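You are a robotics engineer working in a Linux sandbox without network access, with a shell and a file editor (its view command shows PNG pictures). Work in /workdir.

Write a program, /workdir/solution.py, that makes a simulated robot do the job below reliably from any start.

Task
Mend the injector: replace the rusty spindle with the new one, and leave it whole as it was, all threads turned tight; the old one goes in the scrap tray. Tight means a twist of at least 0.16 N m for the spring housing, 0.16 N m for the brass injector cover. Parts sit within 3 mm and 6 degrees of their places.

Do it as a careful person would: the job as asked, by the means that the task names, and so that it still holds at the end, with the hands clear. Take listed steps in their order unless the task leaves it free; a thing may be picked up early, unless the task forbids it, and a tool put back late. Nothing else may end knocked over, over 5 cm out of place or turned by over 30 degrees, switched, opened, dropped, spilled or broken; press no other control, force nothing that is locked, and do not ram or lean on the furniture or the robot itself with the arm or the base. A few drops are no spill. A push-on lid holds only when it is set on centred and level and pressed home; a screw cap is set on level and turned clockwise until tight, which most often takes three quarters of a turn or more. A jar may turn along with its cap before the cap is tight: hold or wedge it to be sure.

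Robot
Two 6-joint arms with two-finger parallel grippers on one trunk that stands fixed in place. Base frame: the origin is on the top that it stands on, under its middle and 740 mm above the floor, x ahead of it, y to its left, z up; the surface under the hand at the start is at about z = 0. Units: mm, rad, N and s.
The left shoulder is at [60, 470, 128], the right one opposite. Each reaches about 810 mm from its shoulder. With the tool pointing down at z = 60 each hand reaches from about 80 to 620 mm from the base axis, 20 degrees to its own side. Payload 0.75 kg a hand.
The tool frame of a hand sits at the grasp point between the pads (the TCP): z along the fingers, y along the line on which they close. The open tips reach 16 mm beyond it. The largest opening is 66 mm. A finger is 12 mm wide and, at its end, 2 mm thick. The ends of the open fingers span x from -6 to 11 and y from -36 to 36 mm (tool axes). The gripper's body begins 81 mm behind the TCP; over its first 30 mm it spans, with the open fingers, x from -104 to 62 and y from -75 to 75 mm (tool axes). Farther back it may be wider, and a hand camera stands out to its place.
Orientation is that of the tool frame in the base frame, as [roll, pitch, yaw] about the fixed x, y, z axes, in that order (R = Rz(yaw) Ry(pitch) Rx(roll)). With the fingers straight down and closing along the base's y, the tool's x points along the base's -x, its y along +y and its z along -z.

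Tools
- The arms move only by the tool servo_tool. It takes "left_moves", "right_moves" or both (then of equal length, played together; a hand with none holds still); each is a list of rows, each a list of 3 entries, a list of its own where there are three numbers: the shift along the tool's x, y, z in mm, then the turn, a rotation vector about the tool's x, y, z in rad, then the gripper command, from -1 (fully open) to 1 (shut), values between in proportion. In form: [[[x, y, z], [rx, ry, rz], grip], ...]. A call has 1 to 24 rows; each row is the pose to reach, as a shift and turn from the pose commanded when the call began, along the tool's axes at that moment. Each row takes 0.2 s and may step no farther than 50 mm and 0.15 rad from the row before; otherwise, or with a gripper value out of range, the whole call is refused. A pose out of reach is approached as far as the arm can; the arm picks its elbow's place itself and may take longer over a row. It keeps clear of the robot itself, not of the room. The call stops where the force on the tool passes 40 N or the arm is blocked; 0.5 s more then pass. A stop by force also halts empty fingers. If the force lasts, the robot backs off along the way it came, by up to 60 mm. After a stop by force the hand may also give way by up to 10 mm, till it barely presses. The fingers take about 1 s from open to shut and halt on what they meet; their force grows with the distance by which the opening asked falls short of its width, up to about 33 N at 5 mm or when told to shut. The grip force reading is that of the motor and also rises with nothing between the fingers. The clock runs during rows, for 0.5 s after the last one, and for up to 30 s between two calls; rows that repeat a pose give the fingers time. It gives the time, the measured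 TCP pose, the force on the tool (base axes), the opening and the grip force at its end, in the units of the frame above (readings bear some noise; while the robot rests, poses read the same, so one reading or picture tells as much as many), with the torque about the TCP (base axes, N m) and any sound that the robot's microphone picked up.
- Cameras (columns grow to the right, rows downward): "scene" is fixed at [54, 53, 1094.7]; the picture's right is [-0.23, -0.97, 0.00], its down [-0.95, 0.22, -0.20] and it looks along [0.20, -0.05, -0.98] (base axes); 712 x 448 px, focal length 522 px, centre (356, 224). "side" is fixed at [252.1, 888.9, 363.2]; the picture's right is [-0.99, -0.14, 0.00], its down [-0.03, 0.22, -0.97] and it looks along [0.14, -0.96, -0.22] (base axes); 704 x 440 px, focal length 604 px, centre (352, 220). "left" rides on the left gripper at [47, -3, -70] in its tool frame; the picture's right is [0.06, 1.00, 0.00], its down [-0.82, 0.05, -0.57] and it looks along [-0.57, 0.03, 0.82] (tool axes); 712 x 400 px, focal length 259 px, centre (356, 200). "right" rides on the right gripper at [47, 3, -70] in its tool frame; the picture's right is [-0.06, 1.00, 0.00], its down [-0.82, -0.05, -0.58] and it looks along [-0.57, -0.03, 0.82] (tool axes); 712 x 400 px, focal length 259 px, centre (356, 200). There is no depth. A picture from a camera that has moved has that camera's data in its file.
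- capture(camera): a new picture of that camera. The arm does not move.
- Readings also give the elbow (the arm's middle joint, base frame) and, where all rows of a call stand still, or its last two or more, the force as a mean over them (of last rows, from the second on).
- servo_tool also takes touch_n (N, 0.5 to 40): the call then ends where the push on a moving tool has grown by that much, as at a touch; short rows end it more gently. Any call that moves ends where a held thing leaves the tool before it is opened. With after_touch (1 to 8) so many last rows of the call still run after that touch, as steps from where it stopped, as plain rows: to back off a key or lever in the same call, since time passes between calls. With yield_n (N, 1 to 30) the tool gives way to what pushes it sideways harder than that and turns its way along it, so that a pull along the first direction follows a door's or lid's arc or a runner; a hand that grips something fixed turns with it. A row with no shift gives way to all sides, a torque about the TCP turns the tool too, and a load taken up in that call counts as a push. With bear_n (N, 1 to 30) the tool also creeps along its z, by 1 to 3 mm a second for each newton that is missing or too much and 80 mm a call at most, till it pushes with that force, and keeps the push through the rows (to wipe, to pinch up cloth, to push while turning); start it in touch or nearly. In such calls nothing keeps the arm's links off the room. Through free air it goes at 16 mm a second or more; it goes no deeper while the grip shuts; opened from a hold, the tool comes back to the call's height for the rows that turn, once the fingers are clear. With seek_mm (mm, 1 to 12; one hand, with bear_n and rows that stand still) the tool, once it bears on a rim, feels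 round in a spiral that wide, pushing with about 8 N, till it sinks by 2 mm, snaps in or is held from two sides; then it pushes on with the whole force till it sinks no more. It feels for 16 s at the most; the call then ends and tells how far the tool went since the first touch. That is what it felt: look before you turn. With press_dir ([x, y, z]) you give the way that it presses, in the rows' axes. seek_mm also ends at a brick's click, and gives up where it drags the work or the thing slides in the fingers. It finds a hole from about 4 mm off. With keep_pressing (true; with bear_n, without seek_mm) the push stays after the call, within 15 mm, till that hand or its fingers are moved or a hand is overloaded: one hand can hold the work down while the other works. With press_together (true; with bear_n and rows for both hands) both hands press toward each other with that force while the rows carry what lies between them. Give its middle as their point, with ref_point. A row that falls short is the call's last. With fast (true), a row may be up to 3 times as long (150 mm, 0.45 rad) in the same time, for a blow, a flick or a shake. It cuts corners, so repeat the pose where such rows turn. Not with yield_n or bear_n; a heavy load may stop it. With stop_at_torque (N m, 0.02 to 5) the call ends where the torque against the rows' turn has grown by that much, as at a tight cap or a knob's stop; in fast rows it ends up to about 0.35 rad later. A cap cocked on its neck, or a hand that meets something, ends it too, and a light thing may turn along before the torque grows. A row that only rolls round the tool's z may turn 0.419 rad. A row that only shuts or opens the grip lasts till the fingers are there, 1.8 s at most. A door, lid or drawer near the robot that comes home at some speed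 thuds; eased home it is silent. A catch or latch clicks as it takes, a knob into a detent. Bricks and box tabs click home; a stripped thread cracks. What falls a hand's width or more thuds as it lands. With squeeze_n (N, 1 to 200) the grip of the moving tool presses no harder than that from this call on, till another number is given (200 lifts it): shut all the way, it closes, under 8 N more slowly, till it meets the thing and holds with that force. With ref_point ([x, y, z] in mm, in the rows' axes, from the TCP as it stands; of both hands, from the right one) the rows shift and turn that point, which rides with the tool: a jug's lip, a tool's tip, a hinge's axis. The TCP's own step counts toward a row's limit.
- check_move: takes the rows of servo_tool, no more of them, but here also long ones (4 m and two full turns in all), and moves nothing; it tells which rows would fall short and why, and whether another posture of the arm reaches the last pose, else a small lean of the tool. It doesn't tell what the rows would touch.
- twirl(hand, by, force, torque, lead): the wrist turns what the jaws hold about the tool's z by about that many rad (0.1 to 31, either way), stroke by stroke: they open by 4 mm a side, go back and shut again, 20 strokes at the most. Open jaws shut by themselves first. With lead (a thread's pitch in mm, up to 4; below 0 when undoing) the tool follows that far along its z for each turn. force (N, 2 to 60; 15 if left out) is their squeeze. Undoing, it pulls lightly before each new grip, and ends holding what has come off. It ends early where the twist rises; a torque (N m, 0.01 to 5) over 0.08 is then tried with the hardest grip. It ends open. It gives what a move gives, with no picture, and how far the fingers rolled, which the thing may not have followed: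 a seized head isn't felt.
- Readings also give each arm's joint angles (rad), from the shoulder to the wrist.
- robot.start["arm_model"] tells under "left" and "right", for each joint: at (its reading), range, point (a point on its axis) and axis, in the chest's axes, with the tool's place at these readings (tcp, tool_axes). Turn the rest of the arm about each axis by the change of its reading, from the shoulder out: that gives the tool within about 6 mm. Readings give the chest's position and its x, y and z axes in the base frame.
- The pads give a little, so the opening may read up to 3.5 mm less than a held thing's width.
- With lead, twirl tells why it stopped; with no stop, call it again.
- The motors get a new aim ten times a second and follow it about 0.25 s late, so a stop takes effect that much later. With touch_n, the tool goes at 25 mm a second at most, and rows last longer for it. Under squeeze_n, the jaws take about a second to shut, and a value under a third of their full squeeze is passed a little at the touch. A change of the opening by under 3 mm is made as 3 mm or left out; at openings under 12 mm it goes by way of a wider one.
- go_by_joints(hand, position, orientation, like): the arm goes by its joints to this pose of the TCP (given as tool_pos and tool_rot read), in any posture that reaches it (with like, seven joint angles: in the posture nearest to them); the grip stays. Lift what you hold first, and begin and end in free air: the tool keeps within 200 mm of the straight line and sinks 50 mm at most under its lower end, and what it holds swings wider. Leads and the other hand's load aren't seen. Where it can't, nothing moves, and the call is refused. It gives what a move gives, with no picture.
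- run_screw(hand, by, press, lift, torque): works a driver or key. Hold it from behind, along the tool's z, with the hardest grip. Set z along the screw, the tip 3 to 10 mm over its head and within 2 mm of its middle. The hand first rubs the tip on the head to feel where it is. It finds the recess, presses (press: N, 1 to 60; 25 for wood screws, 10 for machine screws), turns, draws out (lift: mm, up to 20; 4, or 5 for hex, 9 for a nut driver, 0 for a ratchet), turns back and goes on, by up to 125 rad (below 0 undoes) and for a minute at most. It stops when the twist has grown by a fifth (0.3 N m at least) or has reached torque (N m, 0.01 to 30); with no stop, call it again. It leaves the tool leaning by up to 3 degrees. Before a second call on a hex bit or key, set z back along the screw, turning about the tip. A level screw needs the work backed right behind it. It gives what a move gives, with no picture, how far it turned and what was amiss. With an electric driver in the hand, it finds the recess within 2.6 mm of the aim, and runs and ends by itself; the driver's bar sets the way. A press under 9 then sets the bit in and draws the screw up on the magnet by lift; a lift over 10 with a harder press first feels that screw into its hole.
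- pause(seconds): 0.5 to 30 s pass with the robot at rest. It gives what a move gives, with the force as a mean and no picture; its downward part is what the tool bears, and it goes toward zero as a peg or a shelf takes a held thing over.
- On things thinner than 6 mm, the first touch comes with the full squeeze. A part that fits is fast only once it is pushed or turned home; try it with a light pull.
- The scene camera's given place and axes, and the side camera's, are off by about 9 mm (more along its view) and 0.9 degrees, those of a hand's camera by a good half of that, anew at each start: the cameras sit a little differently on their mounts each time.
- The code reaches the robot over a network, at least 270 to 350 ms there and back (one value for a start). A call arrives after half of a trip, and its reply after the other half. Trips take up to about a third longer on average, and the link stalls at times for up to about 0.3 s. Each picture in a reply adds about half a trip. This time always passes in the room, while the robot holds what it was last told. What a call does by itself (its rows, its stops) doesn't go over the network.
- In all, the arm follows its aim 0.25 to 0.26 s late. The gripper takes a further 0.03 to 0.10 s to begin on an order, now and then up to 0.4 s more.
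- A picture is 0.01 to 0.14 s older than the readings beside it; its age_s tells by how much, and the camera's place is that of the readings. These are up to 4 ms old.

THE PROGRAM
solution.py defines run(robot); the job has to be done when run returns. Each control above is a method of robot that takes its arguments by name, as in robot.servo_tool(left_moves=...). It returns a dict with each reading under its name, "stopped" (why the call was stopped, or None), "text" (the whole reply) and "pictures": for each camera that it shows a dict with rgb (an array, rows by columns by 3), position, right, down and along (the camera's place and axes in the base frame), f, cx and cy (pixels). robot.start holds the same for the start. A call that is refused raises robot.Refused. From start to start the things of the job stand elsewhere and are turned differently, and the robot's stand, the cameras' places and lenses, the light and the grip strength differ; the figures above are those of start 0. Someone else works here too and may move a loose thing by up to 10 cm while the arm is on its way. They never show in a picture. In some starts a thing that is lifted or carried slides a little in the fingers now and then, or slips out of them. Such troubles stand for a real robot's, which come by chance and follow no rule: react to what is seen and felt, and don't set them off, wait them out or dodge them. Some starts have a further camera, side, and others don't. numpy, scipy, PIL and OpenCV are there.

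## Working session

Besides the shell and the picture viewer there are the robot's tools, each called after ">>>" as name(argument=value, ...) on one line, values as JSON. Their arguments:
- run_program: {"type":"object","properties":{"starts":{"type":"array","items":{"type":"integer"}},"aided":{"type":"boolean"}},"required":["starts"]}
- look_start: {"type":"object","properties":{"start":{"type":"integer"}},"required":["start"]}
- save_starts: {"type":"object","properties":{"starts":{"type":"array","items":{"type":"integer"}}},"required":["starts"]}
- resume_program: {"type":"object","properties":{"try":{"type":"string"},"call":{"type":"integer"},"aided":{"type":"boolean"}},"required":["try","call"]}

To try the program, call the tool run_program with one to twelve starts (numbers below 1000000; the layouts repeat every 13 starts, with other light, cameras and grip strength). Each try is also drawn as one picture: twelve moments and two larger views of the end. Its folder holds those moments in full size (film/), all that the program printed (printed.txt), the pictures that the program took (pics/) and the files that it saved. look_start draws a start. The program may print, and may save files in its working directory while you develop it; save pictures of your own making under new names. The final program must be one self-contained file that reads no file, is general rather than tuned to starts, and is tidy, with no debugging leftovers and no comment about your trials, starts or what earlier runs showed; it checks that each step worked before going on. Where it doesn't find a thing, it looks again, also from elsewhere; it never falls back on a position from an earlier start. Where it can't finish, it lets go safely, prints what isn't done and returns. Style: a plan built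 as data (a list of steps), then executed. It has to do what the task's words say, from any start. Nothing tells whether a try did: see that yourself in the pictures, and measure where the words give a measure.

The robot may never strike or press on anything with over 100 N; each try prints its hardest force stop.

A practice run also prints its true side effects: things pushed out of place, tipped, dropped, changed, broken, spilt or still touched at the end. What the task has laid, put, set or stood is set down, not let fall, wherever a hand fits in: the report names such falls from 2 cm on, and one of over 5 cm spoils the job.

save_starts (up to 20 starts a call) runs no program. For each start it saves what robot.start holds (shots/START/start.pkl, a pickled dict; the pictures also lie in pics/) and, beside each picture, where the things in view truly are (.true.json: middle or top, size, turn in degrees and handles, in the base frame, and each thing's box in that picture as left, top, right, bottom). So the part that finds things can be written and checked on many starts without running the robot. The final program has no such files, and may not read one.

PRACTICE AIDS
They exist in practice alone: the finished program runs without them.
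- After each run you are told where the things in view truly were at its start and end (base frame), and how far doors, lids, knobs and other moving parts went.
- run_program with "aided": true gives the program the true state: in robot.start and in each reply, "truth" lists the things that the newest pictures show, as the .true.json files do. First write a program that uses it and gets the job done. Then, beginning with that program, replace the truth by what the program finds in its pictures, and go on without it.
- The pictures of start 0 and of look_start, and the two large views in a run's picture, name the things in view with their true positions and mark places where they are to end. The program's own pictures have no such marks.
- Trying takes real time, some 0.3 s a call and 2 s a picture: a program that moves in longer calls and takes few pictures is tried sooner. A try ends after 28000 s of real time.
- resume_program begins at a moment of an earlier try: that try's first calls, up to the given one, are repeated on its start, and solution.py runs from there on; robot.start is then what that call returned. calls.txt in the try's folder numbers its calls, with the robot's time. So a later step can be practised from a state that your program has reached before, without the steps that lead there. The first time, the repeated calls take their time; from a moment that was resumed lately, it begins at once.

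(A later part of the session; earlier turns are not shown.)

```bash
cd /workdir; cat src/50_find* src/60_space*
```

```text
# ---------------------------------------------------------------- finding things

LIKELY, SEEN, SURE, CERTAIN = 0.38, 0.45, 0.53, 0.6  # how much of an outline has to lie on edges


def is_upright(pose):
    return pose.axis[2] > 0.9


def is_lying(pose):
    return abs(pose.axis[2]) <= 0.9


def is_toppled(part, pose):
    return part.stands_firm and not is_upright(pose)


def fit_resting(thing, pose, views, solids, slack, rounds=7):
    """Fit a thing that rests near the given pose, within about slack mm."""
    size = length(thing.shape.points - [0, 0, thing.height / 2]).max()
    freedom = [slack, slack, 0.7 if len(views) > 1 else 0.1, 0, 0, 0]
    if is_lying(pose):
        freedom[4:] = 0.02 * (len(views) > 1), slack / size
    elif not isinstance(thing, Part):
        freedom[5] = slack / size
    frame = Pose(thing.middle(pose), about_z(np.arctan2(pose.axis[1], pose.axis[0])))
    return fit_outline(thing.shape, pose, views, solids, frame, freedom, rounds)


def tint_shown(thing, pose, views, solids):
    """The share of the thing's core that has its tint in the views."""
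    places = pose.outer(thing.core)
    shown = weight = 0.0
    for view in views:
        pixels = view.project(places)
        free = sample(view.clear, pixels) * ~solids.hide(places, view.camera.p)
        shown, weight = shown + free @ view.tinted(thing.tint, sample(view.rgb, pixels)), weight + free.sum()
    return shown / (weight + 1)


def is_possible(thing, pose, solids):
    """A part cannot be inside another thing, unless it is up on the injector."""
    middle = thing.middle(pose)
    return not isinstance(thing, Part) or middle[2] > 60 or solids.distance(middle) > 0


def tinted_poses(thing, rests, views, solids, centre, radius, count=30):
    """Resting poses around a centre where the views agree best on the thing's tint."""
    size, corner = (int(2 * radius / thing.cell),) * 2, np.asarray(centre[:2], float) - radius
    images = [np.uint8(np.dstack([view.tinted(thing.tint, view.rgb), view.clear])
                       * (50 + 150 * view.uncovered(solids, 0))[..., None]) for view in views]
    layers, found = {}, []
    for rest in rests:
        score = 0
        for x, y, z in np.round(rest.outer(thing.core) / thing.cell).astype(int):
            if z not in layers:
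                total = sum(view.plan_view(image * view.uncovered(solids, z * thing.cell)[..., None],
                                           corner, size, thing.cell, z * thing.cell) / np.float32(200)
                            for view, image in zip(views, images))
                layers[z] = total[..., 0] / (total[..., 1] + 0.5)
            score = score + np.roll(layers[z], (-y, -x), (0, 1)) / len(thing.core)
        score = cv2.blur(score, (3, 3))
        score -= cv2.blur(score, (31, 31))
        peaks = np.argwhere((score == cv2.dilate(score, np.ones((7, 7)))) & (score > 0.04))
        found += [(score[v, u], rest.moved(np.r_[corner + thing.cell * np.array([u, v]), 0])) for v, u in peaks]
    chosen = []
    for _, pose in sorted(found, key=lambda item: -item[0]):
        alike = [other for other in chosen if is_upright(other) == is_upright(pose)
                 and length(thing.middle(pose) - thing.middle(other)) < 8 * thing.cell]
        if (len(alike) < 6 and all(length(turn_of(pose.R @ other.R.T)) > 0.4 for other in alike)
                and is_possible(thing, pose, solids)):
            chosen.append(pose)
        if len(chosen) == count:
            break
    return chosen


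def edged_poses(thing, views, solids, places, count=4):
    """Resting poses at the places whose outlines lie best on the edges in the nearest views."""
    middle = places.mean(0)
    nearest = sorted(views, key=lambda view: length(view.camera.p - middle))[:4]
    found = []
    for rest in thing.rests:
        score, extent = np.zeros(len(places)), 20
        for view in nearest:
            points, _, normals = traced(thing.shape, rest.moved(middle), view, solids)
            some = slice(None, None, len(points) // 50 + 1)
            pixels = view.project(rest.outer(points[some]) + places[:, None])
            score += view.edge_strength(pixels, normals[some], 2.0).sum(1)
            extent += pixels.shape[1]
        found.append((score.max() / extent, rest.moved(places[score.argmax()])))
    return [pose for _, pose in sorted(found, key=lambda item: -item[0])[:count]]


def best_of(thing, guesses, views, solids):
    """How well the views show a thing near one of the guesses, and its pose there."""
    def merit(fit):
        tinted = min(1.0, 0.4 + 3 * tint_shown(thing, fit.pose, views, solids))
        return fit.evidence * tinted * is_possible(thing, fit.pose, solids)

    fits = []
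    for pose in guesses:
        clearest = sorted(views, key=lambda view: -len(traced(thing.shape, pose, view, solids)[0])
                          / length(view.camera.p - pose.p))
        fits.append(fit_resting(thing, pose, clearest[:4], solids, 1.5 * thing.cell, rounds=3))
    fits = [fit_resting(thing, fit.pose, views, solids, thing.cell) for fit in sorted(fits, key=merit)[-3:]]
    trace("search", thing.name, [(thing.middle(f.pose).round().tolist(), round(f.support, 2), round(float(merit(f)), 2)) for f in fits])
    return max(((merit(fit), fit.pose) for fit in fits), key=lambda item: item[0], default=(0.0, None))


def knurl_shown(part, pose, views, solids):
    """How ribbed the views show the band of a threaded part that should be knurled."""
    band, ribs = pose.outer(part.knurl), [0.0]
    normals = unit(part.knurl[0] * [1, 1, 0]) @ pose.R.T
    for view in views:
        pixels = view.project(band)
        shades = np.log(sample(view.rgb, pixels).mean((0, 2)) + 25)
        seen = (sample(view.clear, pixels) * ~solids.hide(band, view.camera.p)).all(0)
        seen &= (normals * unit(view.camera.p - band[0])).sum(1) > 0.2
        bends = np.abs(2 * shades - np.roll(shades, 2) - np.roll(shades, -2))
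        ribs += list(bends[np.roll(seen, 5) & np.roll(seen, -5)])
    return np.median(ribs)


def bare_places(views, centre, radius=400, cell=2.0):
    """Points around a centre with bare bench all round them: only there do two views show the same grain."""
    size, corner = (int(2 * radius / cell),) * 2, np.asarray(centre[:2], float) - radius
    grains = []
    for view in views:
        grey = np.log(cv2.cvtColor(view.rgb, cv2.COLOR_RGB2GRAY) + np.float32(20))
        flat = view.plan_view(cv2.GaussianBlur(grey, (0, 0), 0.7), corner, size, cell)
        grain = cv2.GaussianBlur(flat, (0, 0), 1.0) - cv2.GaussianBlur(flat, (0, 0), 4.0)
        usable = cv2.erode(view.plan_view(view.clear, corner, size, cell), np.ones((17, 17)))
        grains.append((view.camera.p, grain, usable / np.sqrt(cv2.blur(grain * grain, (13, 13)) + 1e-5)))
    agreement = np.zeros(size, np.float32)
    for (eye_a, grain_a, weight_a), (eye_b, grain_b, weight_b) in itertools.combinations(grains, 2):
        if length(eye_a - eye_b) > 80:
            agreement = np.maximum(agreement, cv2.blur(grain_a * grain_b, (13, 13)) * weight_a * weight_b)
    room = cv2.distanceTransform(cv2.medianBlur((agreement > 0.75).astype(np.uint8), 7), cv2.DIST_L2, 5) * cell
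    rows, columns = np.nonzero(room[::5, ::5] > 25)
    return np.c_[corner + 5 * cell * np.c_[columns, rows], np.zeros(len(rows))], room[::5, ::5][rows, columns]



# ---------------------------------------------------------------- room for the hand

TRAVEL_FLOOR = 80.0  # no loose thing is taller
TRAVEL_ROOM = 15.0
FELT = 4.0  # the last of a held part's way down, which is not planned but felt
YAWS = np.arange(24) * np.pi / 12
ROLLS = spread(0.6, 0.2)
REACH = 620.0
EASY = 23.0  # a move that costs more is better made in two

# Balls (x, y, z, radius) round the gripper's rail, its two camera housings and the wrist, in the tool frame.
BODY_BALLS = ([(x, y, -92, 20) for x in (-20, 20) for y in (-64, -32, 0, 32, 64)]
              + [(48, 0, -86, 24), (42, 0, -115, 26), (-55, 0, -110, 30)]
              + [(x, y, z, 30) for x, z in ((-95, -125), (-75, -155)) for y in (-15, 15)]
              + [(0, 0, z, 45) for z in (-130, -165, -200)])


def hand_balls(opening):
    finger = [(x, y, 16.5 - 58.5 * k, 0.5) for k in np.linspace(0, 1, 10)
              for x in np.linspace(-2 - 28 * k, 8 + 12 * k, 4) for y in (0, 2.5 + 12.5 * k)]
    finger = np.array(finger + [(x, 12, -62, 20) for x in (-14, 10)]) + [0, opening / 2, 0, 0]
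    return np.vstack([finger, finger * [1, -1, 1, 1], BODY_BALLS])


OPEN_HAND = hand_balls(FULL_OPENING)


def base_gap(q):
    """How far the open hand is from the room round the arm's base, which the robot refuses to enter."""
    x, y, z = arm_frames(q)[2].outer(OPEN_HAND[:, :3]).T
    return (np.maximum(np.hypot(x, y) - 109, z + 47) - OPEN_HAND[:, 3]).min()


def spins(pose, rolls=(0,)):
    """Poses of a round part that look like the given one.  Where it lies, their y axes are level but for a roll."""
    if not is_lying(pose):
        return [Pose(pose.p, about_z(yaw) if is_upright(pose) else about_z(yaw) @ DOWN) for yaw in YAWS]
    side = unit(np.cross(EZ, pose.axis))
    return [Pose(pose.p, np.c_[np.cross(y, pose.axis), y, pose.axis] @ about_z(roll))
            for y in (side, -side) for roll in rolls]


class Space:
    """Where an arm can be among the solids, with its fingers at an opening and a load (points, tool frame)."""

    def __init__(self, arm, solids, opening, load=()):
        self.arm, self.solids = arm, solids
        self.balls = np.vstack([hand_balls(opening)] + [np.r_[point, 0] for point in load])

    def clearances(self, q):
        """How far each ball of the hand and the arm is from the solids, and how far from the bench."""
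        elbow, wrist, tool = arm_frames(q + self.arm.errors[:6])
        links = np.vstack([0.65 * elbow, 0.82 * elbow, np.linspace(elbow, wrist, 8)])
        centres = self.arm.base().outer(np.vstack([tool.outer(self.balls[:, :3]), links]))
        return np.array([self.solids.distance(centres), centres[:, 2]]) - np.r_[self.balls[:, 3], [45] * len(links)]

    def room(self, q, floor=0.0):
        """The least clearance from the solids and from a level floor."""
        return (self.clearances(q).min(1) - [0, floor]).min()

    def blind(self, q, point):
        return self.solids.hide(point[None], self.arm.camera_at(q).p)[0]

    @staticmethod
    def strain(q):
        """How awkward a posture is."""
        tightness = np.maximum(0.3 - np.minimum(q - JOINT_LOW, JOINT_HIGH - q), 0).sum()
        return 5 * tightness + 3 * max(1.2 - q[2], 0) + abs(q[3]) + 3 * max(0.8 - q[4], 0) + 0.5 * abs(q[5])

    def cost(self, tool):
        """How awkward, crowded and blind it is to come straight down to a tool pose; infinite if it cannot be done."""
        postures, crowding = [], 0.0
        for rise in (0, 20, 45, 90):
            postures.append(self.arm.joints(tool.moved(EZ * rise)))
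            if not within_limits(postures[-1]):
                return np.inf
            clearances = self.clearances(postures[-1])
            if clearances.min() < 0:
                return np.inf
            crowding = max(crowding, np.log1p(np.exp(-clearances / 4).sum(1)).sum())
        gap = base_gap(postures[0])
        if gap < -6:
            return np.inf
        troubles = [length(turn_of(tool.R @ other.R.T)) < 0.5
                    for other in self.arm.shunned if length(tool.p - other.p) < 20]
        leeway = np.minimum(postures - JOINT_LOW, JOINT_HIGH - postures).min()
        return (self.strain(postures[0]) + 3 * np.exp(-leeway / 0.03) + 20 * abs(tool.R[2, 1]) + 2 * crowding
                + 4 * self.blind(postures[0], tool.p) + 2 * max(12 - gap, 0)
                + 2 * len(troubles) + 4 * sum(troubles) ** 2)

    def above(self, tool):
        """The lowest pose straight above a tool pose that has room to travel."""
        best, most = tool, -np.inf
        for rise in range(0, 220, 5):
            q = self.arm.joints(tool.moved(EZ * rise))
            if rise and not within_limits(q):
                break
            room = self.room(q, TRAVEL_FLOOR)
            if room > most + 0.5:
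                best, most = tool.moved(EZ * rise), room
            if room >= TRAVEL_ROOM:
                break
        return best

    def route(self, goal):
        """Joint angles from here to a tool pose, or None.  The shoulder lifts the hand as far as the way needs."""
        start, end = self.arm.q, self.arm.joints(goal)
        best, most = None, 4.0
        for lift in np.outer([0, 0.05, 0.1, 0.17, 0.25, 0.35, 0.5], np.eye(6)[1]):
            across = np.linspace(start - lift, end - lift, 20)
            room = min(self.room(q, TRAVEL_FLOOR) for q in across)
            if room > most:
                best, most = np.vstack([across, end]), room
            if room > TRAVEL_ROOM - 4:
                break
        return best if within_limits(end) else None

    def viewpoints(self, target, height, count, lean_cost):
        """Tool poses, with the fingertips no lower than a height, that show a point from different sides."""
        options = []
        for yaw, lean, rise in itertools.product(YAWS, (0, -0.45, 0.45, -0.9, 0.9), (0, 35, 80)):
            R = about_z(yaw) @ about_y(lean) @ DOWN
            tool = Pose(target - R[:, 2] * (16 + (height + rise - target[2]) / np.cos(lean)), R)
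            q = self.arm.joints(tool)
            near = length(tool.p - self.arm.shoulder) < REACH
            if near and within_limits(q) and self.room(q, TRAVEL_FLOOR) > TRAVEL_ROOM - 2:
                cost = 8 * self.strain(q) + 1.5 * rise + lean_cost * lean ** 2 + 150 * self.blind(q, target)
                options.append((self.arm.camera_at(q).p, cost, tool))
        chosen = []
        while options and len(chosen) < count:
            merits = [min([length(eye - other) for other, _, _ in chosen], default=0) - cost
                      for eye, cost, _ in options]
            chosen.append(options.pop(int(np.argmax(merits))))
        return sorted((tool for _, _, tool in chosen), key=lambda tool: self.arm.joints(tool)[5])


class Station:
    """The poses that a part may have at one end of a move, and what it costs an arm to be within a slack above."""

    def __init__(self, arm, solids, poses, slack=0.0):
        self.arm, self.solids, self.poses, self.slack = arm, solids, poses, slack
        self.known = {}

    def costs(self, grip):
        if grip not in self.known:
            space, tool = Space(self.arm, self.solids, grip.opening), grip.hold.inverse()
            self.known[grip] = [space.cost(pose.moved(self.slack * EZ) @ tool) for pose in self.poses]
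        return self.known[grip]

    def cost(self, grip):
        return min(self.costs(grip))

    def pose(self, grip):
        return self.poses[np.argmin(self.costs(grip))]


def best_grip(grips, first, second, limit=np.inf):
    """The least cost under a limit of moving a part between two stations, and the grip for that."""
    least, best = np.inf, None
    for grip in grips:
        if grip.handicap < limit and grip.handicap + first.cost(grip) < limit:
            cost = grip.handicap + first.cost(grip) + second.cost(grip)
            if cost < limit:
                least, limit, best = cost, cost, grip
    return least, best
```

```bash
cd /workdir; sed -n 1,260p src/70_bench*
```

```text
# ---------------------------------------------------------------- seeing and handling

# Joint angles from which the hand camera sees the bench, and those of an idle arm.
FAN = [(-0.25, -0.3, 1.55, 0, 1.9, 0), (-0.7, -0.6, 1.75, 0, 2.0, 0), (-1.28, -0.35, 1.6, 0, 2.1, 0),
       (-1.3, -0.1, 1.35, 0, 1.9, -0.9), (-1.25, 0.25, 0.9, 0.3, 1.85, -1.3), (-1.3, 0.35, 0.7, 0, 2.1, 0),
       (-0.95, 0.3, 0.8, 0, 2.0, 0.8), (-0.8, 0.1, 1.1, -0.15, 1.6, 1.9), (-0.45, -0.1, 1.35, 0.3, 1.65, 1.6),
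       (-0.8, -0.2, 1.45, 0, 2.1, 0), (-0.65, -0.3, 1.3, -0.4, 2.1, -0.3)]
IDLE = (0, -0.45, 1.5, 0, 2.0, 0)
FAN_HEIGHT = 320.0
SEARCH_HEIGHT = 170.0  # clear of whatever else stands on the bench


class Bench:
    """What is known of the things on the bench, and the moves that find, take and place them.

    arms[0] is the arm that works on the injector; arm is the one in use.  part is what that one holds, grip
    tells how, first_hold is how it was taken, and bias is the error in depth that the camera makes on it."""

    def __init__(self, robot):
        self.arms = [Arm(robot, side) for side in ("left", "right")]
        self.poses = {}
        self.last_seen = {}
        self.survey_views = []
        self.bare = self.aim = None
        self.part = self.grip = self.first_hold = self.bias = None

    def solids(self, *without):
        return Solids(ROBOT_PIECES + [pose.outer(piece) for thing, pose in self.poses.items()
                                      if thing not in without for piece in thing.pieces])

    def seat(self, part, height=None):
        """The part's pose on the injector's axis: where it comes to rest by itself, or at a height."""
        rest = part.seat + THREAD_LENGTH * part.threaded
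        return standing(*self.poses[STAND].p[:2], rest if height is None else height)

    def on_injector(self, thing):
        foot = self.poses[thing].p
        return length(foot[:2] - self.poses[STAND].p[:2]) < 8 and foot[2] > 50

    # -- moving

    def space(self):
        load = self.grip.hold.outer(self.part.skin()) if self.part else ()
        return Space(self.arm, self.solids(self.part), max(self.arm.width, self.arm.opening), load)

    def rise(self):
        for _ in range(3):
            goal = self.space().above(self.arm.tool)
            if goal.p[2] < self.arm.tool.p[2] + 1:
                break
            self.arm.glide(goal.moved(EZ * (6 if self.part else 2)), 8)

    def travel(self, goal):
        self.rise()
        path = self.space().route(goal)
        if path is None:
            raise Trouble(f"there is no clear way for the {self.arm.side} arm")
        self.arm.follow(path, 20 if self.part else 32)

    def open_wide(self):
        if not self.part and self.arm.opening < FULL_OPENING:
            self.rise()
            self.arm.grip(FULL_OPENING)

    def go_home(self):
        self.open_wide()
        self.travel(self.arm.posture(IDLE))

    def use(self, arm):
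        """Put an arm to work and the other one out of its way."""
        if arm is not self.arm:
            self.go_home()
            self.arm = arm
        if arm.wood is None:
            arm.glide(arm.tool.moved(EZ * max(FAN_HEIGHT - arm.tool.p[2], 1)), 25)
            views = self.survey_views + self.fan()
            if not calibrate(arm, views):
                raise Trouble(f"the {arm.side} camera cannot make out the bench")
            self.survey_views = views

    # -- looking

    def fan(self):
        self.open_wide()
        views = []
        for q in FAN:
            self.travel(self.arm.posture(q))
            views.append(self.arm.look())
        return views

    def look_around(self, target, height, count, lean_cost=500):
        self.open_wide()
        tools = self.space().viewpoints(target, height, count, lean_cost)
        views = []
        for tool in tools[::-1] if self.arm.q[5] > 0 else tools:
            self.rise()
            if self.space().route(tool) is not None:
                self.travel(tool)
                views.append(self.arm.look())
        return views

    def refit(self, thing, views, slack):
        """Correct a thing's pose by the views, if they show it about there."""
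        fit = fit_resting(thing, self.poses[thing], views, self.solids(thing), slack)
        trace("refit", thing.name, fit.pose.p, fit.pose.p - self.poses[thing].p, fit.support, fit.extent)
        if fit.support > SEEN:
            self.poses[thing] = fit.pose
        return fit.support > SEEN

    def lose(self, thing):
        self.last_seen[thing] = thing.middle(self.poses.pop(thing))

    def search(self, thing, views, centre, radius, ruled_out=(), least=LIKELY):
        """Look for a thing within about a radius of a centre; tells how well the views show it, or 0."""
        if not views:
            return 0.0
        solids = self.solids(thing)
        guesses = tinted_poses(thing, thing.rests, views, solids, centre, radius)
        if thing in self.poses:
            guesses.append(self.poses[thing])
        if thing in self.last_seen and isinstance(thing, Part):
            guesses.append(self.seat(thing))
            for holder in filter(self.poses.get, LEDGES):
                places = self.poses[holder].outer(LEDGES[holder])
                guesses += edged_poses(thing, views, self.solids(thing, holder), places)
        guesses = [pose for pose in guesses if any(arm.faces(thing.middle(pose)) for arm in self.arms)
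                   and all(length(thing.middle(pose) - place) > 15 for place in ruled_out)]
        merit, pose = best_of(thing, guesses, views, solids)
        if merit < least:
            return 0.0
        if isinstance(thing, Part) and thing.threaded:
            here, there = (knurl_shown(thing, way, views, solids) for way in (pose, thing.flipped(pose)))
            trace("knurl", here, there)
            pose = thing.flipped(pose) if there > max(0.05, 2 * here) else pose
        self.poses[thing] = pose
        return merit

    def look_closely(self, thing, pose, height=TRAVEL_FLOOR + 20, count=3, lean_cost=500):
        top = pose.outer(np.vstack(thing.pieces)).max(0)[2]
        return self.look_around(np.r_[thing.middle(pose)[:2], top], max(top + 22, height), count, lean_cost)

    def sweeps(self, centre):
        """New views from ever farther round a centre, each lot with the radius that it covers."""
        yield self.look_around(centre, SEARCH_HEIGHT, 4, 100), 170
        yield [view for yaw in YAWS[::4]
               for view in self.look_around(centre + 150 * heading(yaw), SEARCH_HEIGHT, 2, 200)], 380
        for arm in [self.arm] if self.part else self.arms:
            self.use(arm)
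            yield self.fan(), 650

    def find(self, thing):
        """Unless its place is known, look for a thing from where it was last seen, and check it from close by."""
        if thing in self.poses:
            return
        centre = np.r_[self.last_seen.get(thing, self.poses[STAND].p)[:2], 0]
        views, ruled_out, most, best = [], [], SEEN, None
        for more, radius in self.sweeps(centre):
            self.notice(more)
            views += more
            unchecked = []
            for _ in range(3):
                if not self.search(thing, views, centre, radius, ruled_out + unchecked):
                    break
                guess = self.poses.pop(thing)
                place = thing.middle(guess)
                nearby = length(place - centre) < 250
                close = self.look_closely(thing, guess, TRAVEL_FLOOR + 20 if nearby else SEARCH_HEIGHT, 4, 150)
                self.poses[thing] = guess
                merit = self.search(thing, close, place, 70)
                if merit > SURE:
                    return
                pose = self.poses.pop(thing)
                if merit > most and nearby:
                    most, best = merit, pose
                (ruled_out if close else unchecked).append(place)
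        if not best:
            raise Trouble(f"the {thing.name} is nowhere to be seen")
        self.poses[thing] = best

    def notice(self, views):
        """Follow the loose things that the views show to have been moved."""
        for thing, pose in list(self.poses.items()):
            if views and thing not in (STAND, self.part) and not self.on_injector(thing):
                fit = fit_resting(thing, pose, views, self.solids(thing), 2, rounds=3)
                trace("notice", thing.name, fit.support, fit.extent)
                if fit.extent > 100 and fit.support < SEEN - 0.1:
                    self.search(thing, views, thing.middle(pose), 140 + thing.height, least=CERTAIN)

    def inspect(self, thing):
        """Make sure from close by that a thing is where it is thought to be; gives the views."""
        views = self.look_closely(thing, self.poses[thing])
        if not views or not self.refit(thing, views, 3):
            self.lose(thing)
            raise Trouble(f"the {thing.name} is not where it was")
        self.notice(views)
        return views

    # -- holding

    def hold(self, part, grip):
        self.part, self.grip, self.first_hold, self.bias = part, grip, grip.hold, np.zeros(3)

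    def drop_if_gone(self):
        """Forget the held part if it has left the fingers."""
        if self.part and self.arm.width < 0.5 * self.grip.width:
            self.poses[self.part] = self.arm.tool @ self.grip.hold
            self.lose(self.part)
            self.part = None

    def check_grip(self):
        part = self.part
        self.drop_if_gone()
        if not self.part:
            raise Trouble(f"the {part.name} has left the fingers")

    def hold_seen(self):
        """The part's pose in the tool frame as a new picture shows it, or None.  It may have pivoted or slid down."""
        view, solids, hold = self.arm.look(), self.solids(self.part), self.grip.hold
        pad = view.tool @ Pose(self.grip.pad, np.eye(3))

        def fitted(start, pivot=0.0, slide=0.0, freedom=(2, 0.7, 2, 0.02, 0.06, 0)):
            guess = pad @ Pose(np.zeros(3), about_y(pivot)) @ start.moved(self.bias - self.grip.pad)
            return fit_outline(self.part.shape, guess.moved(-slide * EZ), [view], solids, Pose(pad.p, guess.R), freedom)

        def best(fits, default, support, evidence):
            better = [fit for fit in fits if fit.support > support and fit.evidence > default.evidence + evidence]
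            return max(better, key=lambda fit: fit.evidence, default=default)

        kept, slides = fitted(hold), np.arange(4, self.part.height / 2.2, 5)
        near = [fitted(hold, -0.12), fitted(hold, 0.12), fitted(self.first_hold),
                fitted(hold, freedom=(4, 0.7, 7, 0.02, 0.2, 0))]
        fit = best(near, kept, kept.support + 0.04, 0.025)
        if fit.support < CERTAIN or fit.evidence < LIKELY:
            far = np.vstack([grid(spread(1.8, 0.2), [0]), grid(spread(0.2, 0.2), slides)])
            wide = [fitted(hold, pivot, slide, (3, 0.7, 3, 0.02, 0.08, 0)) for pivot, slide in far]
            trace("swung", fit.support, fit.evidence, max((round(f.evidence, 2), round(f.support, 2), k) for k, f in enumerate(wide)))
            fit = best(wide, fit, CERTAIN, 0.1)
        trace("measure", self.part.name, (view.tool.inverse() @ fit.pose).p - self.bias, np.degrees(turn_of((view.tool.inverse() @ fit.pose).R @ self.grip.hold.R.T)), [round(f.support, 2) for f in [fit, kept] + near], fit.extent)
        return view.tool.inverse() @ fit.pose if fit.support > SEEN - 0.1 else None

    def measure(self):
        """See how the part sits in the fingers now."""
        self.check_grip()
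        seen = self.hold_seen()
        if seen:
            self.grip = replace(self.grip, hold=seen.moved(-self.bias))
        self.poses[self.part] = self.arm.tool @ self.grip.hold

    def tool_for(self, pose):
        """The tool pose that puts the held part at a pose."""
        return pose @ self.grip.hold.inverse()

    # -- taking

    def picking(self, part, arm, solids):
        """The station where a loose part rests."""
        pose = self.poses[part]
```

```bash
cd /workdir; sed -n 261,500p src/70_bench*
```

```text
        alike = [pose, part.flipped(pose)] if part.plain_ring and is_lying(pose) else [pose]
        return Station(arm, solids, [spin for way in alike for spin in spins(way, ROLLS)])

    def reach_round(self, part, tool, grip):
        """Bring the open fingers down round a part, following it in the picture."""
        arm, self.aim = self.arm, tool
        self.travel(self.space().above(tool))
        arm.grip(grip.opening)
        top = self.poses[part].outer(part.skin()).max(0)[2]
        for rise in (top + 6 - tool.outer(arm.TIP)[2], 0):
            arm.glide(tool.moved(EZ * rise), 8)
            pad = self.poses[part].inner(tool.outer(grip.pad))
            if not self.refit(part, [arm.look()], 1.5):
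                self.lose(part)
                raise Trouble(f"the {part.name} is no longer there")
            tool = tool.moved(self.poses[part].outer(pad) - tool.outer(grip.pad))
            arm.settle(tool.moved(EZ * rise), grip.pad, across=1.0)
        if length(arm.tool.outer(grip.pad) - tool.outer(grip.pad)) > 5:
            raise Trouble(f"the fingers cannot get round the {part.name}")

    def close_on(self, part, grip):
        self.arm.grip(0)
        trace("closed", part.name, self.arm.width)
        if abs(self.arm.width + 1 - grip.width) > 3.5:
            raise Trouble(f"the fingers did not close properly on the {part.name}")

    def take(self, part, goals):
        """Take a loose part up with a grip that suits one of the goal poses."""
        self.inspect(part)
        arm, solids = self.arm, self.solids(part)
        start = self.picking(part, arm, solids)
        grip = best_grip(part.grips, start, Station(arm, solids, goals, FELT))[1]
        if not grip:
            raise Trouble(f"there is no way to take the {part.name}")
        trace("  way", arm.side, grip.handicap, start.cost(grip), arm.joints(start.pose(grip) @ grip.hold.inverse()))
        self.reach_round(part, start.pose(grip) @ grip.hold.inverse(), grip)
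        known = arm.tool.inner(part.middle(self.poses[part]))
        self.close_on(part, grip)
        self.hold(part, grip)
        seen = self.hold_seen()
        if seen:
            sight = unit(known - arm.mount.p)
            self.bias = sight * np.clip(sight @ (part.middle(seen) - known), -3, 3)
            self.grip = replace(grip, hold=seen.moved(-self.bias))
            trace("bias", part.name, self.bias, part.middle(seen) - known)
        self.rise()
        self.measure()

    # -- placing

    def placing(self, goals):
        return Station(self.arm, self.solids(self.part), goals, FELT)

    def carry(self, goals):
        """Carry the part to above the goal pose that suits the hand best, and tell which one that is."""
        station = self.placing(goals)
        if station.cost(self.grip) == np.inf:
            raise Trouble(f"the hand has no room to place the {self.part.name}")
        goal = station.pose(self.grip)
        self.aim = self.tool_for(goal)
        self.travel(self.space().above(self.aim))
        self.measure()
        return goal

    def let_go(self):
        self.poses[self.part] = self.arm.tool @ self.grip.hold
        self.part = None
        self.arm.relax()
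        self.arm.grip(self.grip.opening)

    def set_down(self, goals, holder=None):
        """Set the part down gently in one of the goal poses, which may be in a holder."""
        arm, part = self.arm, self.part
        goal = self.carry(goals)
        if holder and not self.refit(holder, [arm.look()], 2):
            self.lose(holder)
            raise Trouble(f"the {holder.name} is no longer there")
        arm.glide(self.tool_for(goal.moved(18 * EZ)), 10)
        arm.settle(self.tool_for(goal.moved(10 * EZ)), self.grip.hold.p, across=2.0, along=2.0)
        arm.lower(self.tool_for(goal), 2.5)
        self.check_grip()
        trace("down", part.name, arm.tool.outer(self.grip.hold.p) - goal.p)
        self.let_go()
        place = np.r_[part.middle(self.poses[part])[:2], 0]
        self.poses[part] = max((rest.moved(place) for rest in part.rests), key=lambda rest: rest.axis @ goal.axis)
        self.rise()

    def free_spots(self, part, arm):
        """Bare places within an arm's reach, the handiest first."""
        points, room = self.bare
        gaps = self.solids(part).distance(points + 20 * EZ)
        x, y, _ = arm.base().inner(points).T
        reach = np.hypot(x, y)
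        usable = (gaps > 28) & (reach < REACH) & (np.abs(np.arctan2(y, x)) < JOINT_HIGH[0] - 0.04)
        merit = (1.5 * np.minimum(gaps, 80) + 0.5 * np.minimum(room, 70) - 0.5 * length(points - self.poses[STAND].p)
                 + 0.7 * np.minimum(reach, 300) - 0.5 * np.maximum(reach, 480))
        if NEW_SPINDLE in self.poses and part is not NEW_SPINDLE:
            merit += 0.7 * np.minimum(length(points - self.poses[NEW_SPINDLE].p), 220)
        spots = []
        for point in points[usable][np.argsort(-merit[usable])]:
            if all(length(point - spot) > 22 for spot in spots):
                spots.append(point)
        return spots

    def resting_places(self, part, rests, arm, cost_of, count=8):
        """Sets of like poses in which a part can rest on the handiest free places, the cheapest first."""
        solids, skin, options = self.solids(part), part.skin(), []
        for spot in self.free_spots(part, arm):
            choices = [spins(rest.moved(spot)) for rest in rests if solids.distance(rest.outer(skin) + spot).min() > 15]
            costs = [cost_of(poses) for poses in choices]
            if min(costs, default=np.inf) < np.inf:
                options.append((min(costs) + 2.4 * len(options) / count, choices[np.argmin(costs)]))
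            if len(options) == count:
                break
        return [poses for _, poses in sorted(options, key=lambda option: option[0])]

    def leaves_room(self, part, pose):
        """Whether the new spindle can still be taken to its seat while a part rests at a pose."""
        if part is NEW_SPINDLE or NEW_SPINDLE not in self.poses or self.on_injector(NEW_SPINDLE):
            return True
        mounted = [other for other in INJECTOR_PARTS if other in self.poses and self.on_injector(other)]
        solids = Solids(self.solids(NEW_SPINDLE, part, *mounted).pieces + [pose.outer(piece) for piece in part.pieces])
        start = Station(self.arms[0], solids, spins(self.poses[NEW_SPINDLE]))
        end = Station(self.arms[0], solids, spins(self.seat(NEW_SPINDLE)), FELT)
        return best_grip(NEW_SPINDLE.grips, start, end)[1] is not None

    def parking(self, part, grip):
        """Poses on a free place in which the hand can leave a part; standing, if it can."""
        solids = self.solids(part)

        def cost_of(poses):
            return Station(self.arm, solids, poses, FELT).cost(grip)

        ways = [part.rests[:1]] * part.stands_firm + [part.rests[1::2], part.leanings]
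        for rests, arm in itertools.product(ways, (self.arms[0], self.arm)):
            places = self.resting_places(part, rests, arm, cost_of)
            if places:
                return next((poses for poses in places if self.leaves_room(part, poses[0])), places[0])
        raise Trouble(f"there is no free place for the {part.name}")

    def park(self, goals=None):
        """Leave the held part in one of the goal poses, or else on a free place, and see where it stays."""
        part = self.part
        self.set_down(goals or self.parking(part, self.grip))
        if not self.refit(part, [self.arm.look()], 3):
            self.inspect(part)

    def shift(self, part, onward):
        """Leave a loose part on another place, if either arm can do so; onward gives the later cost of a place."""
        solids = self.solids(part)
        for arm in self.arms:
            start = self.picking(part, arm, solids)
            grips = sorted(part.grips, key=lambda grip: grip.handicap + start.cost(grip))[:20]

            def both_moves(poses):
                cost = best_grip(grips, start, Station(arm, solids, poses, FELT))[0]
                return cost + EASY * is_toppled(part, poses[0]) + onward(poses) if cost < np.inf else cost

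            rests = part.rests[:part.stands_firm] + part.rests[1::2]
            places = self.resting_places(part, rests, self.arms[0], both_moves, 20)
            if places:
                trace("relay", part.name, arm.side, places[0][0].p, places[0][0].axis, both_moves(places[0]))
                self.use(arm)
                self.take(part, places[0])
                self.park(places[0])
                return True
        return False

    def make_room(self, part):
        """Move a loose part that keeps both hands from another one; tells whether that was done."""
        middle = part.middle(self.poses[part])
        for other, pose in list(self.poses.items()):
            loose = isinstance(other, Part) and other not in (part, RUSTY_SPINDLE) and not self.on_injector(other)
            if loose and length(other.middle(pose) - middle) < 150:
                starts = [self.picking(part, arm, self.solids(part, other)) for arm in self.arms]
                if (any(start.cost(grip) < np.inf for grip in part.grips for start in starts)
                        and self.shift(other, lambda poses: max(40 - length(poses[0].p - middle) / 4, 0))):
                    return True
        return False

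    def bring_near(self, part, goals, receiver, gone=()):
        """See to it that an arm can take a part to one of the goal poses, once the things named as gone are so.

        Where that is hard, the part is first set down elsewhere; one that has toppled is stood up."""
        if self.part:
            self.park()
        self.find(part)
        for _ in range(3):
            solids = self.solids(part, *gone)
            end = Station(receiver, solids, goals, FELT)
            direct = best_grip(part.grips, end, self.picking(part, receiver, solids))[0]
            direct += EASY * is_toppled(part, self.poses[part])

            def onward(poses):
                limit = min(direct - 5 - EASY * is_toppled(part, poses[0]), 1.2 * EASY)
                return best_grip(part.grips, end, Station(receiver, solids, poses), limit)[0]

            if direct < EASY:
                return
            if self.shift(part, onward):
                if not is_toppled(part, self.poses[part]):
                    return
            elif direct < np.inf:
                return
            elif not self.make_room(part):
                self.lose(part)
                raise Trouble(f"the {part.name} is out of reach")

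    def fetch(self, part, goals, arms):
        """Have a part in the hand of one of the arms, held so that it can go to one of the goal poses."""
        if self.part and self.arm in arms and self.placing(goals).cost(self.grip) < np.inf:
            return
        for arm in arms:
            end = Station(arm, self.solids(part), goals, FELT)
            if any(end.cost(grip) < np.inf for grip in part.grips):
                self.bring_near(part, goals, arm)
                self.use(arm)
                return self.take(part, goals)
        raise Trouble(f"no hand can bring the {part.name} to its place")
```

```bash
cd /workdir; cat src/80_job*; cat dev/log.py dev/drop.py dev/sum.sh dev/ed.py
```

```text
# ---------------------------------------------------------------- the steps of the job

SEATED = 2.5  # a part this near its seat sits on it
STROKE = 1.5  # the wrist turns this far either way
# Twists beyond the friction of the wrist, in N m: where the strokes end, what is aimed at, and what will do.
STOP_TWIST, FULL_TWIST, LEAST_TWIST = 0.2, 0.33, 0.2


class Job(Bench):
    """Each step can be begun again from wherever a trouble has left it."""

    def find_injector(self):
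        for arm in self.arms:
            self.use(arm)
            views, centre = self.survey_views, np.array([300, 0.25 * arm.shoulder[1]])
            for thing in (LEAFLET, TRAY):
                self.search(thing, views, centre, 550)
            solids = self.solids(STAND, COVER)
            guesses = tinted_poses(COVER, [standing(0, 0, COVER.seat)], views, solids, centre, 550, 12)
            guesses += [standing(*pose.p[:2], COVER.seat)
                        for pose in tinted_poses(STAND, STAND.rests, views, solids, centre, 550, 3)]
            merit, cover = best_of(COVER, guesses, views, solids)
            if merit > LIKELY:
                self.poses[COVER] = cover
                guesses = [rest.moved(cover.p * [1, 1, 0]) for rest in STAND.rests]
                merit, stand = best_of(STAND, guesses, views, self.solids(STAND))
                if merit > LIKELY:
                    self.poses[STAND] = stand
                    self.search(BLOCK, views, centre, 550)
                    return
        for arm in self.arms:
            arm.wood = None
        self.survey_views = []
        raise Trouble("the injector is nowhere to be seen")

    def survey(self):
        """Refine the working arm's calibration round the injector, and map what is there."""
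        centre = self.poses[STAND].p
        self.arms.sort(key=lambda arm: length(arm.shoulder - centre))
        self.use(self.arms[0])
        views = [view for view in self.survey_views if view.arm is self.arm]
        views += self.look_around(centre + 60 * EZ, 180, 7, 50)
        for yaw in YAWS[::8]:
            views += self.look_around(centre + 140 * heading(yaw + 1.5), 105, 1)
        if not calibrate(self.arm, views):
            raise Trouble("the close views of the bench do not agree")
        self.survey_views = views
        for thing in list(self.poses):
            if not self.refit(thing, views, 4):
                self.search(thing, views, centre, 550)
        for thing in (LEAFLET, TRAY, BLOCK, NEW_SPINDLE):
            if thing not in self.poses:
                self.search(thing, views, centre * [1, 0.5, 0], 330)
        for part in INJECTOR_PARTS:
            self.poses[part] = self.seat(part, part.seat)
        self.bare = bare_places(views, centre)

    def lay_ready(self, part):
        """Make sure that a new part lies where the working arm can take it to its seat."""
        self.bring_near(part, spins(self.seat(part)), self.arms[0], INJECTOR_PARTS)
        self.use(self.arms[0])
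        self.inspect(part)

    # -- threads

    def ready_to_turn(self, part):
        """Bring the fingers round a threaded part; tells the grip and the wrist angles that bound a stroke."""
        arm, grip = self.arms[0], part.grips[0]
        self.use(arm)
        self.inspect(part)
        pad = self.poses[part].outer([0, 0, part.holds[0]])
        x, y, _ = pad - arm.shoulder
        leans = [about_z(np.arctan2(y, x)) @ turn(EX * lean) @ DOWN for lean in sorted(spread(0.13, 0.005), key=abs)]
        tools = [Pose(pad - R @ grip.pad, R) for R in leans]
        tool = next((tool for tool in tools if within_limits(arm.joints(tool) * [1.002, 1, 1, 1, 1, 1])), None)
        if not tool:
            raise Trouble(f"the {part.name} is out of reach")
        self.reach_round(part, tool, grip)
        space = Space(arm, self.solids(part), grip.opening)
        blocked = [angle for angle in spread(STROKE, 0.25) if space.room(np.r_[arm.q[:5], angle]) < 0]
        low = max([-STROKE] + [angle + 0.25 for angle in blocked if angle < 0])
        high = min([STROKE] + [angle - 0.25 for angle in blocked if angle >= 0])
        if high - low < 0.5:
            raise Trouble(f"the hand has no room to turn the {part.name}")
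        return grip, low, high

    def unscrew(self, part):
        """Undo a threaded part stroke by stroke, till a light pull lifts it off."""
        grip, low, high = self.ready_to_turn(part)
        arm, turned, needed = self.arm, 0.0, 2 * np.pi * THREAD_TURNS
        while turned < 2 * needed:
            arm.roll(high)
            self.close_on(part, grip)
            stopped = arm.roll(low, **({"stop_at_torque": 0.4} if turned else {}))
            turned += max(high - arm.q[5], 0.5)
            trace("stroke", turned, stopped, arm.twist(), arm.tool.p)
            if stopped or turned > needed + 0.3:
                before = arm.tool
                arm.glide(before.moved(20 * EZ), 4, free=False)
                trace("pull", arm.tool.p - before.p)
                if arm.tool.p[2] > before.p[2] + 6:
                    self.hold(part, replace(grip, hold=grip.hold.moved(-THREAD_LENGTH * EZ)))
                    self.rise()
                    return self.measure()
                arm.glide(before, 4, free=False)
            arm.grip(grip.opening)
        raise Trouble(f"the {part.name} does not come off")

    def draw_tight(self, high, friction):
        """Turn on in small steps till the twist is full; tells whether the thread has taken enough."""
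        arm, twists = self.arm, [0.0, 0.0]
        while arm.q[5] < high and twists[-1] < FULL_TWIST and len(twists) < 40:
            arm.roll(arm.q[5] + arm.lag[5] + 0.025)
            twists.append(-arm.twist() - friction)
            trace("snug", arm.q[5], arm.lag[5], twists[-1])
        return sorted(twists)[-2] > LEAST_TWIST

    def tighten(self, part):
        """Screw a part down stroke by stroke till it stops, then draw it up tight."""
        self.find(part)
        if self.part or not self.on_injector(part):
            self.fit(part)
        grip, low, high = self.ready_to_turn(part)
        arm, turned, stopped, tight, frictions = self.arm, 0.0, None, False, [0.1]
        while not tight and turned < 4 * np.pi * THREAD_TURNS:
            arm.roll(low)
            self.close_on(part, grip)
            if stopped:
                stopped, tight = None, self.draw_tight(high, np.median(frictions))
            else:
                stopped = arm.roll(high, 0.15, stop_at_torque=STOP_TWIST)
                frictions += [] if stopped else [-arm.twist()]
            turned += max(arm.q[5] - low, 1.0)
            trace("stroke", turned, stopped, arm.twist(), arm.tool.p)
            arm.grip(grip.opening)
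        self.rise()
        if not tight:
            self.take(part, spins(self.seat(part)))
            raise Trouble(f"the thread of the {part.name} does not take")
        self.poses[part] = self.seat(part, part.seat)
        self.inspect(part)
        if abs(self.poses[part].p[2] - part.seat) > 2.5:
            raise Trouble(f"the {part.name} is not screwed home")

    # -- parts off and on

    def set_aside(self, part):
        """Take a part off the injector and stand it on a free place."""
        self.find(part)
        if not self.part and self.on_injector(part):
            self.use(self.arms[0])
            if part.threaded:
                self.unscrew(part)
            else:
                self.take(part, self.parking(part, part.grips[0]))
        if self.part:
            self.park()

    def tray_poses(self, part):
        floor = np.r_[self.poses[TRAY].p[:2], TRAY_FLOOR]
        return [part.resting(floor, about_z(yaw) @ about_y(tip)) for yaw in YAWS for tip in (-1.2, 1.2)]

    def in_tray(self, part):
        return np.all(np.abs(self.poses[TRAY].inner(part.middle(self.poses[part]))) < [59, 44, 28])

    def draw_out(self, part):
        """Take a part that is to be scrapped off the injector."""
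        self.find(TRAY)
        self.find(part)
        if not self.part and self.on_injector(part):
            self.fetch(part, self.tray_poses(part), self.arms)

    def scrap(self, part):
        """Lay a part in the scrap tray."""
        self.find(TRAY)
        self.find(part)
        if self.part or not self.in_tray(part):
            self.fetch(part, self.tray_poses(part), self.arms)
            self.inspect(TRAY)
            self.set_down(self.tray_poses(part), TRAY)
            self.lose(part)
            if not self.search(part, self.inspect(TRAY), self.last_seen[part], 150) or not self.in_tray(part):
                raise Trouble(f"the {part.name} is not in the tray")

    def fit(self, part):
        """Slide a part onto the injector's axis till it rests on its seat."""
        seat = self.seat(part)
        self.find(part)
        if self.part or length(self.poses[part].p - seat.p) > SEATED:
            self.fetch(part, spins(seat), self.arms[:1])
            self.slide_on(part, self.carry(spins(seat)))
        self.inspect(part)
        if length(self.poses[part].p - seat.p) > SEATED:
            raise Trouble(f"the {part.name} does not sit on its seat")

    def slide_on(self, part, seat):
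        arm, rest = self.arm, seat.p[2]

        def at(height):
            return self.tool_for(seat.moved((height - rest) * EZ))

        arm.glide(at(part.mouth + 7), 6)
        self.measure()
        arm.settle(at(part.mouth + 3), self.grip.hold.p)
        trace("aligned", part.name, arm.tool.outer(self.grip.hold.p) - seat.p)
        if length((arm.tool.outer(self.grip.hold.p) - seat.p)[:2]) > 2.5:
            raise Trouble(f"the {part.name} cannot be lined up with its seat")
        for height in np.arange(rest + 7, part.mouth - 3, 10)[::-1]:
            arm.glide(at(height), 2, free=False)
            trace("  want", height, arm.tool.outer(self.grip.hold.p) - seat.p * [1, 1, 0])
            if arm.tool.p[2] > at(height).p[2] + 8:
                break
            last = height < rest + 8
            arm.settle(at(height), self.grip.hold.p, across=0.6 if last and part.threaded else 1.4, along=4.0, lean=0.03, tries=3)
        else:
            arm.lower(at(rest), 2)
        self.measure()
        pose = self.poses[part]
        trace("inserted", part.name, pose.p - seat.p, pose.axis)
        if pose.p[2] > min(rest + 8, part.mouth - 4) or length(part.middle(pose) - part.middle(seat)) > 9:
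            raise Trouble(f"the {part.name} did not slide on")
        self.let_go()
        self.poses[part] = seat
        self.rise()

    # -- getting clear

    def get_clear(self):
        """After a trouble: free the fingers unless they carry a part, lift the hand, and shun what it was after."""
        if self.aim:
            self.arm.shunned.append(self.aim)
            self.aim = None
        self.arm.grip(self.arm.opening)
        self.drop_if_gone()
        if not self.part and self.arm.opening == 0:
            self.arm.grip(self.arm.width + PLAY)
        self.rise()

    def empty_hand(self):
        self.get_clear()
        if self.part:
            self.park()


# ---------------------------------------------------------------- the plan

@dataclass
class Step:
    """A step of the plan.  The steps after a vital one cannot be done without it."""
    title: str
    action: callable
    things: tuple = ()
    vital: bool = True


PLAN = [
    Step("find the injector", Job.find_injector),
    Step("survey the bench round it", Job.survey),
    Step("lay the new spindle ready", Job.lay_ready, (NEW_SPINDLE,)),
    Step("unscrew the cover and set it aside", Job.set_aside, (COVER,)),
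    Step("unscrew the spring housing and set it aside", Job.set_aside, (HOUSING,)),
    Step("set the collar aside", Job.set_aside, (COLLAR,)),
    Step("set the spring aside", Job.set_aside, (SPRING,)),
    Step("draw the rusty spindle out", Job.draw_out, (RUSTY_SPINDLE,)),
    Step("lay the rusty spindle in the scrap tray", Job.scrap, (RUSTY_SPINDLE,), vital=False),
    Step("fit the new spindle", Job.fit, (NEW_SPINDLE,)),
    Step("fit the spring", Job.fit, (SPRING,)),
    Step("fit the collar", Job.fit, (COLLAR,)),
    Step("fit the spring housing", Job.fit, (HOUSING,)),
    Step("tighten the spring housing", Job.tighten, (HOUSING,)),
    Step("fit the cover", Job.fit, (COVER,)),
    Step("tighten the cover", Job.tighten, (COVER,)),
]
LET_GO = Step("put down what the hand holds", Job.empty_hand)
WITHDRAW = Step("withdraw the hand", Job.go_home)
ATTEMPTS = 10


def run(robot):
    job = Job(robot)

    def done(step):
        for attempt in range(ATTEMPTS):
            try:
                trace("==", step.title, attempt, job.arm.reply["clock"])
                if attempt:
                    job.get_clear()
                step.action(job, *step.things)
                return True
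            except Exception as trouble:
                print(f"Trouble in the step '{step.title}': {trouble}")
        return False

    undone = []
    for index, step in enumerate(PLAN):
        if not done(step):
            undone.append(step)
            if not done(LET_GO) or step.vital:
                undone += PLAN[index + 1:]
                break
    if not done(WITHDRAW):
        undone.append(WITHDRAW)
    print("Not done: " + "; ".join(step.title for step in undone) if undone else "The injector is mended.")


# ---- dev logging
VIEWS=[]; _T={}; _TAG=['']; _LOG=open('log.txt','w')
def trace(*a):
    s=' '.join([('%.2f'%x if isinstance(x,float) else str(x)) for x in a])
    if a[0]=='==': _TAG[0]=a[1]
    if a[0] in ('aligned','inserted','closed','down') and a[1] in _T:
        t=_T[a[1]]; s+=' | true %s tilt %s'%(np.array(t['centre'])-_T.get('axis',0),t['tilt'])
    _LOG.write(s+'\n'); _LOG.flush()
_print=print
def print(*a):
    import sys,traceback
    _print(*a); trace('!!',*a); e=sys.exc_info()[1]
    if e is not None and not isinstance(e,Trouble): trace('!! BUG',traceback.format_exc().replace('\n','\n!! '))
def TRUTH(reply): return {t['name']:t for t in reply.get('truth',[]) if 'centre' in t and t['name'] not in ('carton','wax tin')}
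_read=Arm.read
def _rd(self,reply):
    _read(self,reply)
    T=TRUTH(reply)
    if 'axis' not in _T and COVER.name in T: _T['axis']=np.array(T[COVER.name]['centre'])*[1,1,0]
    job=_JOB[0] if _JOB else None
    for n,t in T.items():
        if n in _T and length(np.array(t['centre'])-_T[n]['centre'])>3 and not (job and job.part and job.part.name==n):
            trace('   ~moved',reply['clock'],n,_T[n]['centre'],'->',t['centre'],t['tilt'],'tool',self.tool.p)
        _T[n]=t
    ex=[l for l in reply.get('text','').split('\n') if l and not l.startswith(('right','chest','left','clock'))]
    F=reply.get(self.side+'_ft_force')
    if F is not None and length(np.array(F))>25: trace('   ~force',reply['clock'],F,self.tool.p)
    if reply.get('stopped') or any('sound' in l or 'heard' in l for l in ex): trace('   ~reply',reply.get('clock'),reply.get('stopped'),ex)
Arm.read=_rd
_look=Arm.look
def _lk(self):
    v=_look(self); J=_JOB[0]
    VIEWS.append(dict(tag=_TAG[0],rgb=cv2.imencode('.jpg',v.rgb,[1,97,cv2.IMWRITE_JPEG_SAMPLING_FACTOR,cv2.IMWRITE_JPEG_SAMPLING_FACTOR_444])[1],f=v.f,q=v.q,w=self.width,truth=dict(_T),clock=self.reply['clock'],
        poses={t.name:(p.p,p.R) for t,p in J.poses.items()},held=None if not J.part else (J.part.name,J.grip.hold.p,J.grip.hold.R),side=self.side))
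    trace('   [view %d]'%(len(VIEWS)-1))
    return v
Arm.look=_lk
_JOB=[]; _init=Job.__init__
def _in(self,robot): _init(self,robot); _JOB.append(self)
Job.__init__=_in
_run=run
def run(robot):
    try: _run(robot)
    finally:
        import resource
        trace('end',_JOB[0].arm.reply['clock'],_time.time()-_T0,'cpu',_time.process_time(),'MB',resource.getrusage(0).ru_maxrss//1024)
        for d in VIEWS:
            a=[a for a in _JOB[0].arms if a.side==d['side']][0]; c,t=a.camera_at(d['q']),a.tool_at(d['q'])
            d.update(cam=(c.p,c.R),tool=(t.p,t.R),wood=a.wood,errors=a.errors)
        _pickle.dump(VIEWS,open('views.pkl','wb'))
cv2.setNumThreads(1)
import ctypes as _ct
    for _n in ('scipy_openblas_set_num_threads64_','scipy_openblas_set_num_threads'):
        if hasattr(_ct.CDLL(_l),_n): getattr(_ct.CDLL(_l),_n)(1)

# ---- forced drops
_travel=Bench.travel; _DROP={}
def _tr(self,goal):
    if 'rng' not in _DROP: _DROP['rng']=np.random.default_rng(int(abs(self.arm.robot.start['pictures']['scene']['position'][0])*1000)+int(self.arm.robot.start['pictures']['scene']['rgb'].sum())+_SEED)
    rng=_DROP['rng']; key=(_TAG[0])
    if self.part and key not in _DROP and self.aim is not None and length(goal.p[:2]-self.aim.p[:2])<1:
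        _DROP[key]=1
        if rng.random()<_P:
            self.rise(); path=self.space().route(goal); k=int(rng.integers(1,len(path)))
            self.arm.follow(path[:k],20)
            trace('   ~DROP',self.part.name,self.arm.tool.p)
            self.arm.grip(self.grip.width+12); self.arm.opening=0
            raise Trouble('forced drop')
    return _travel(self,goal)
Bench.travel=_tr
_P=0.2; _SEED=5
#!/bin/bash
for d in "$@"; do echo "######## $d"; grep -a "^== .* [1-9] [0-9.]*$\|~\|^!!\|^end" /workdir/runs/$d/log.txt | grep -v "torque grew" | cut -c1-${W:-190}; done
def edit(name,*pairs):
    p='/workdir/src/'+name; s=open(p).read()
    for a,b in zip(pairs[::2],pairs[1::2]):
        if isinstance(a,tuple):
            i=s.index(a[0]); j=s.index(a[1],i+1) if a[1] else len(s); s=s[:i]+b+s[j:]
        else:
            assert s.count(a)==1,(s.count(a),a); s=s.replace(a,b)
    open(p,'w').write(s)
```

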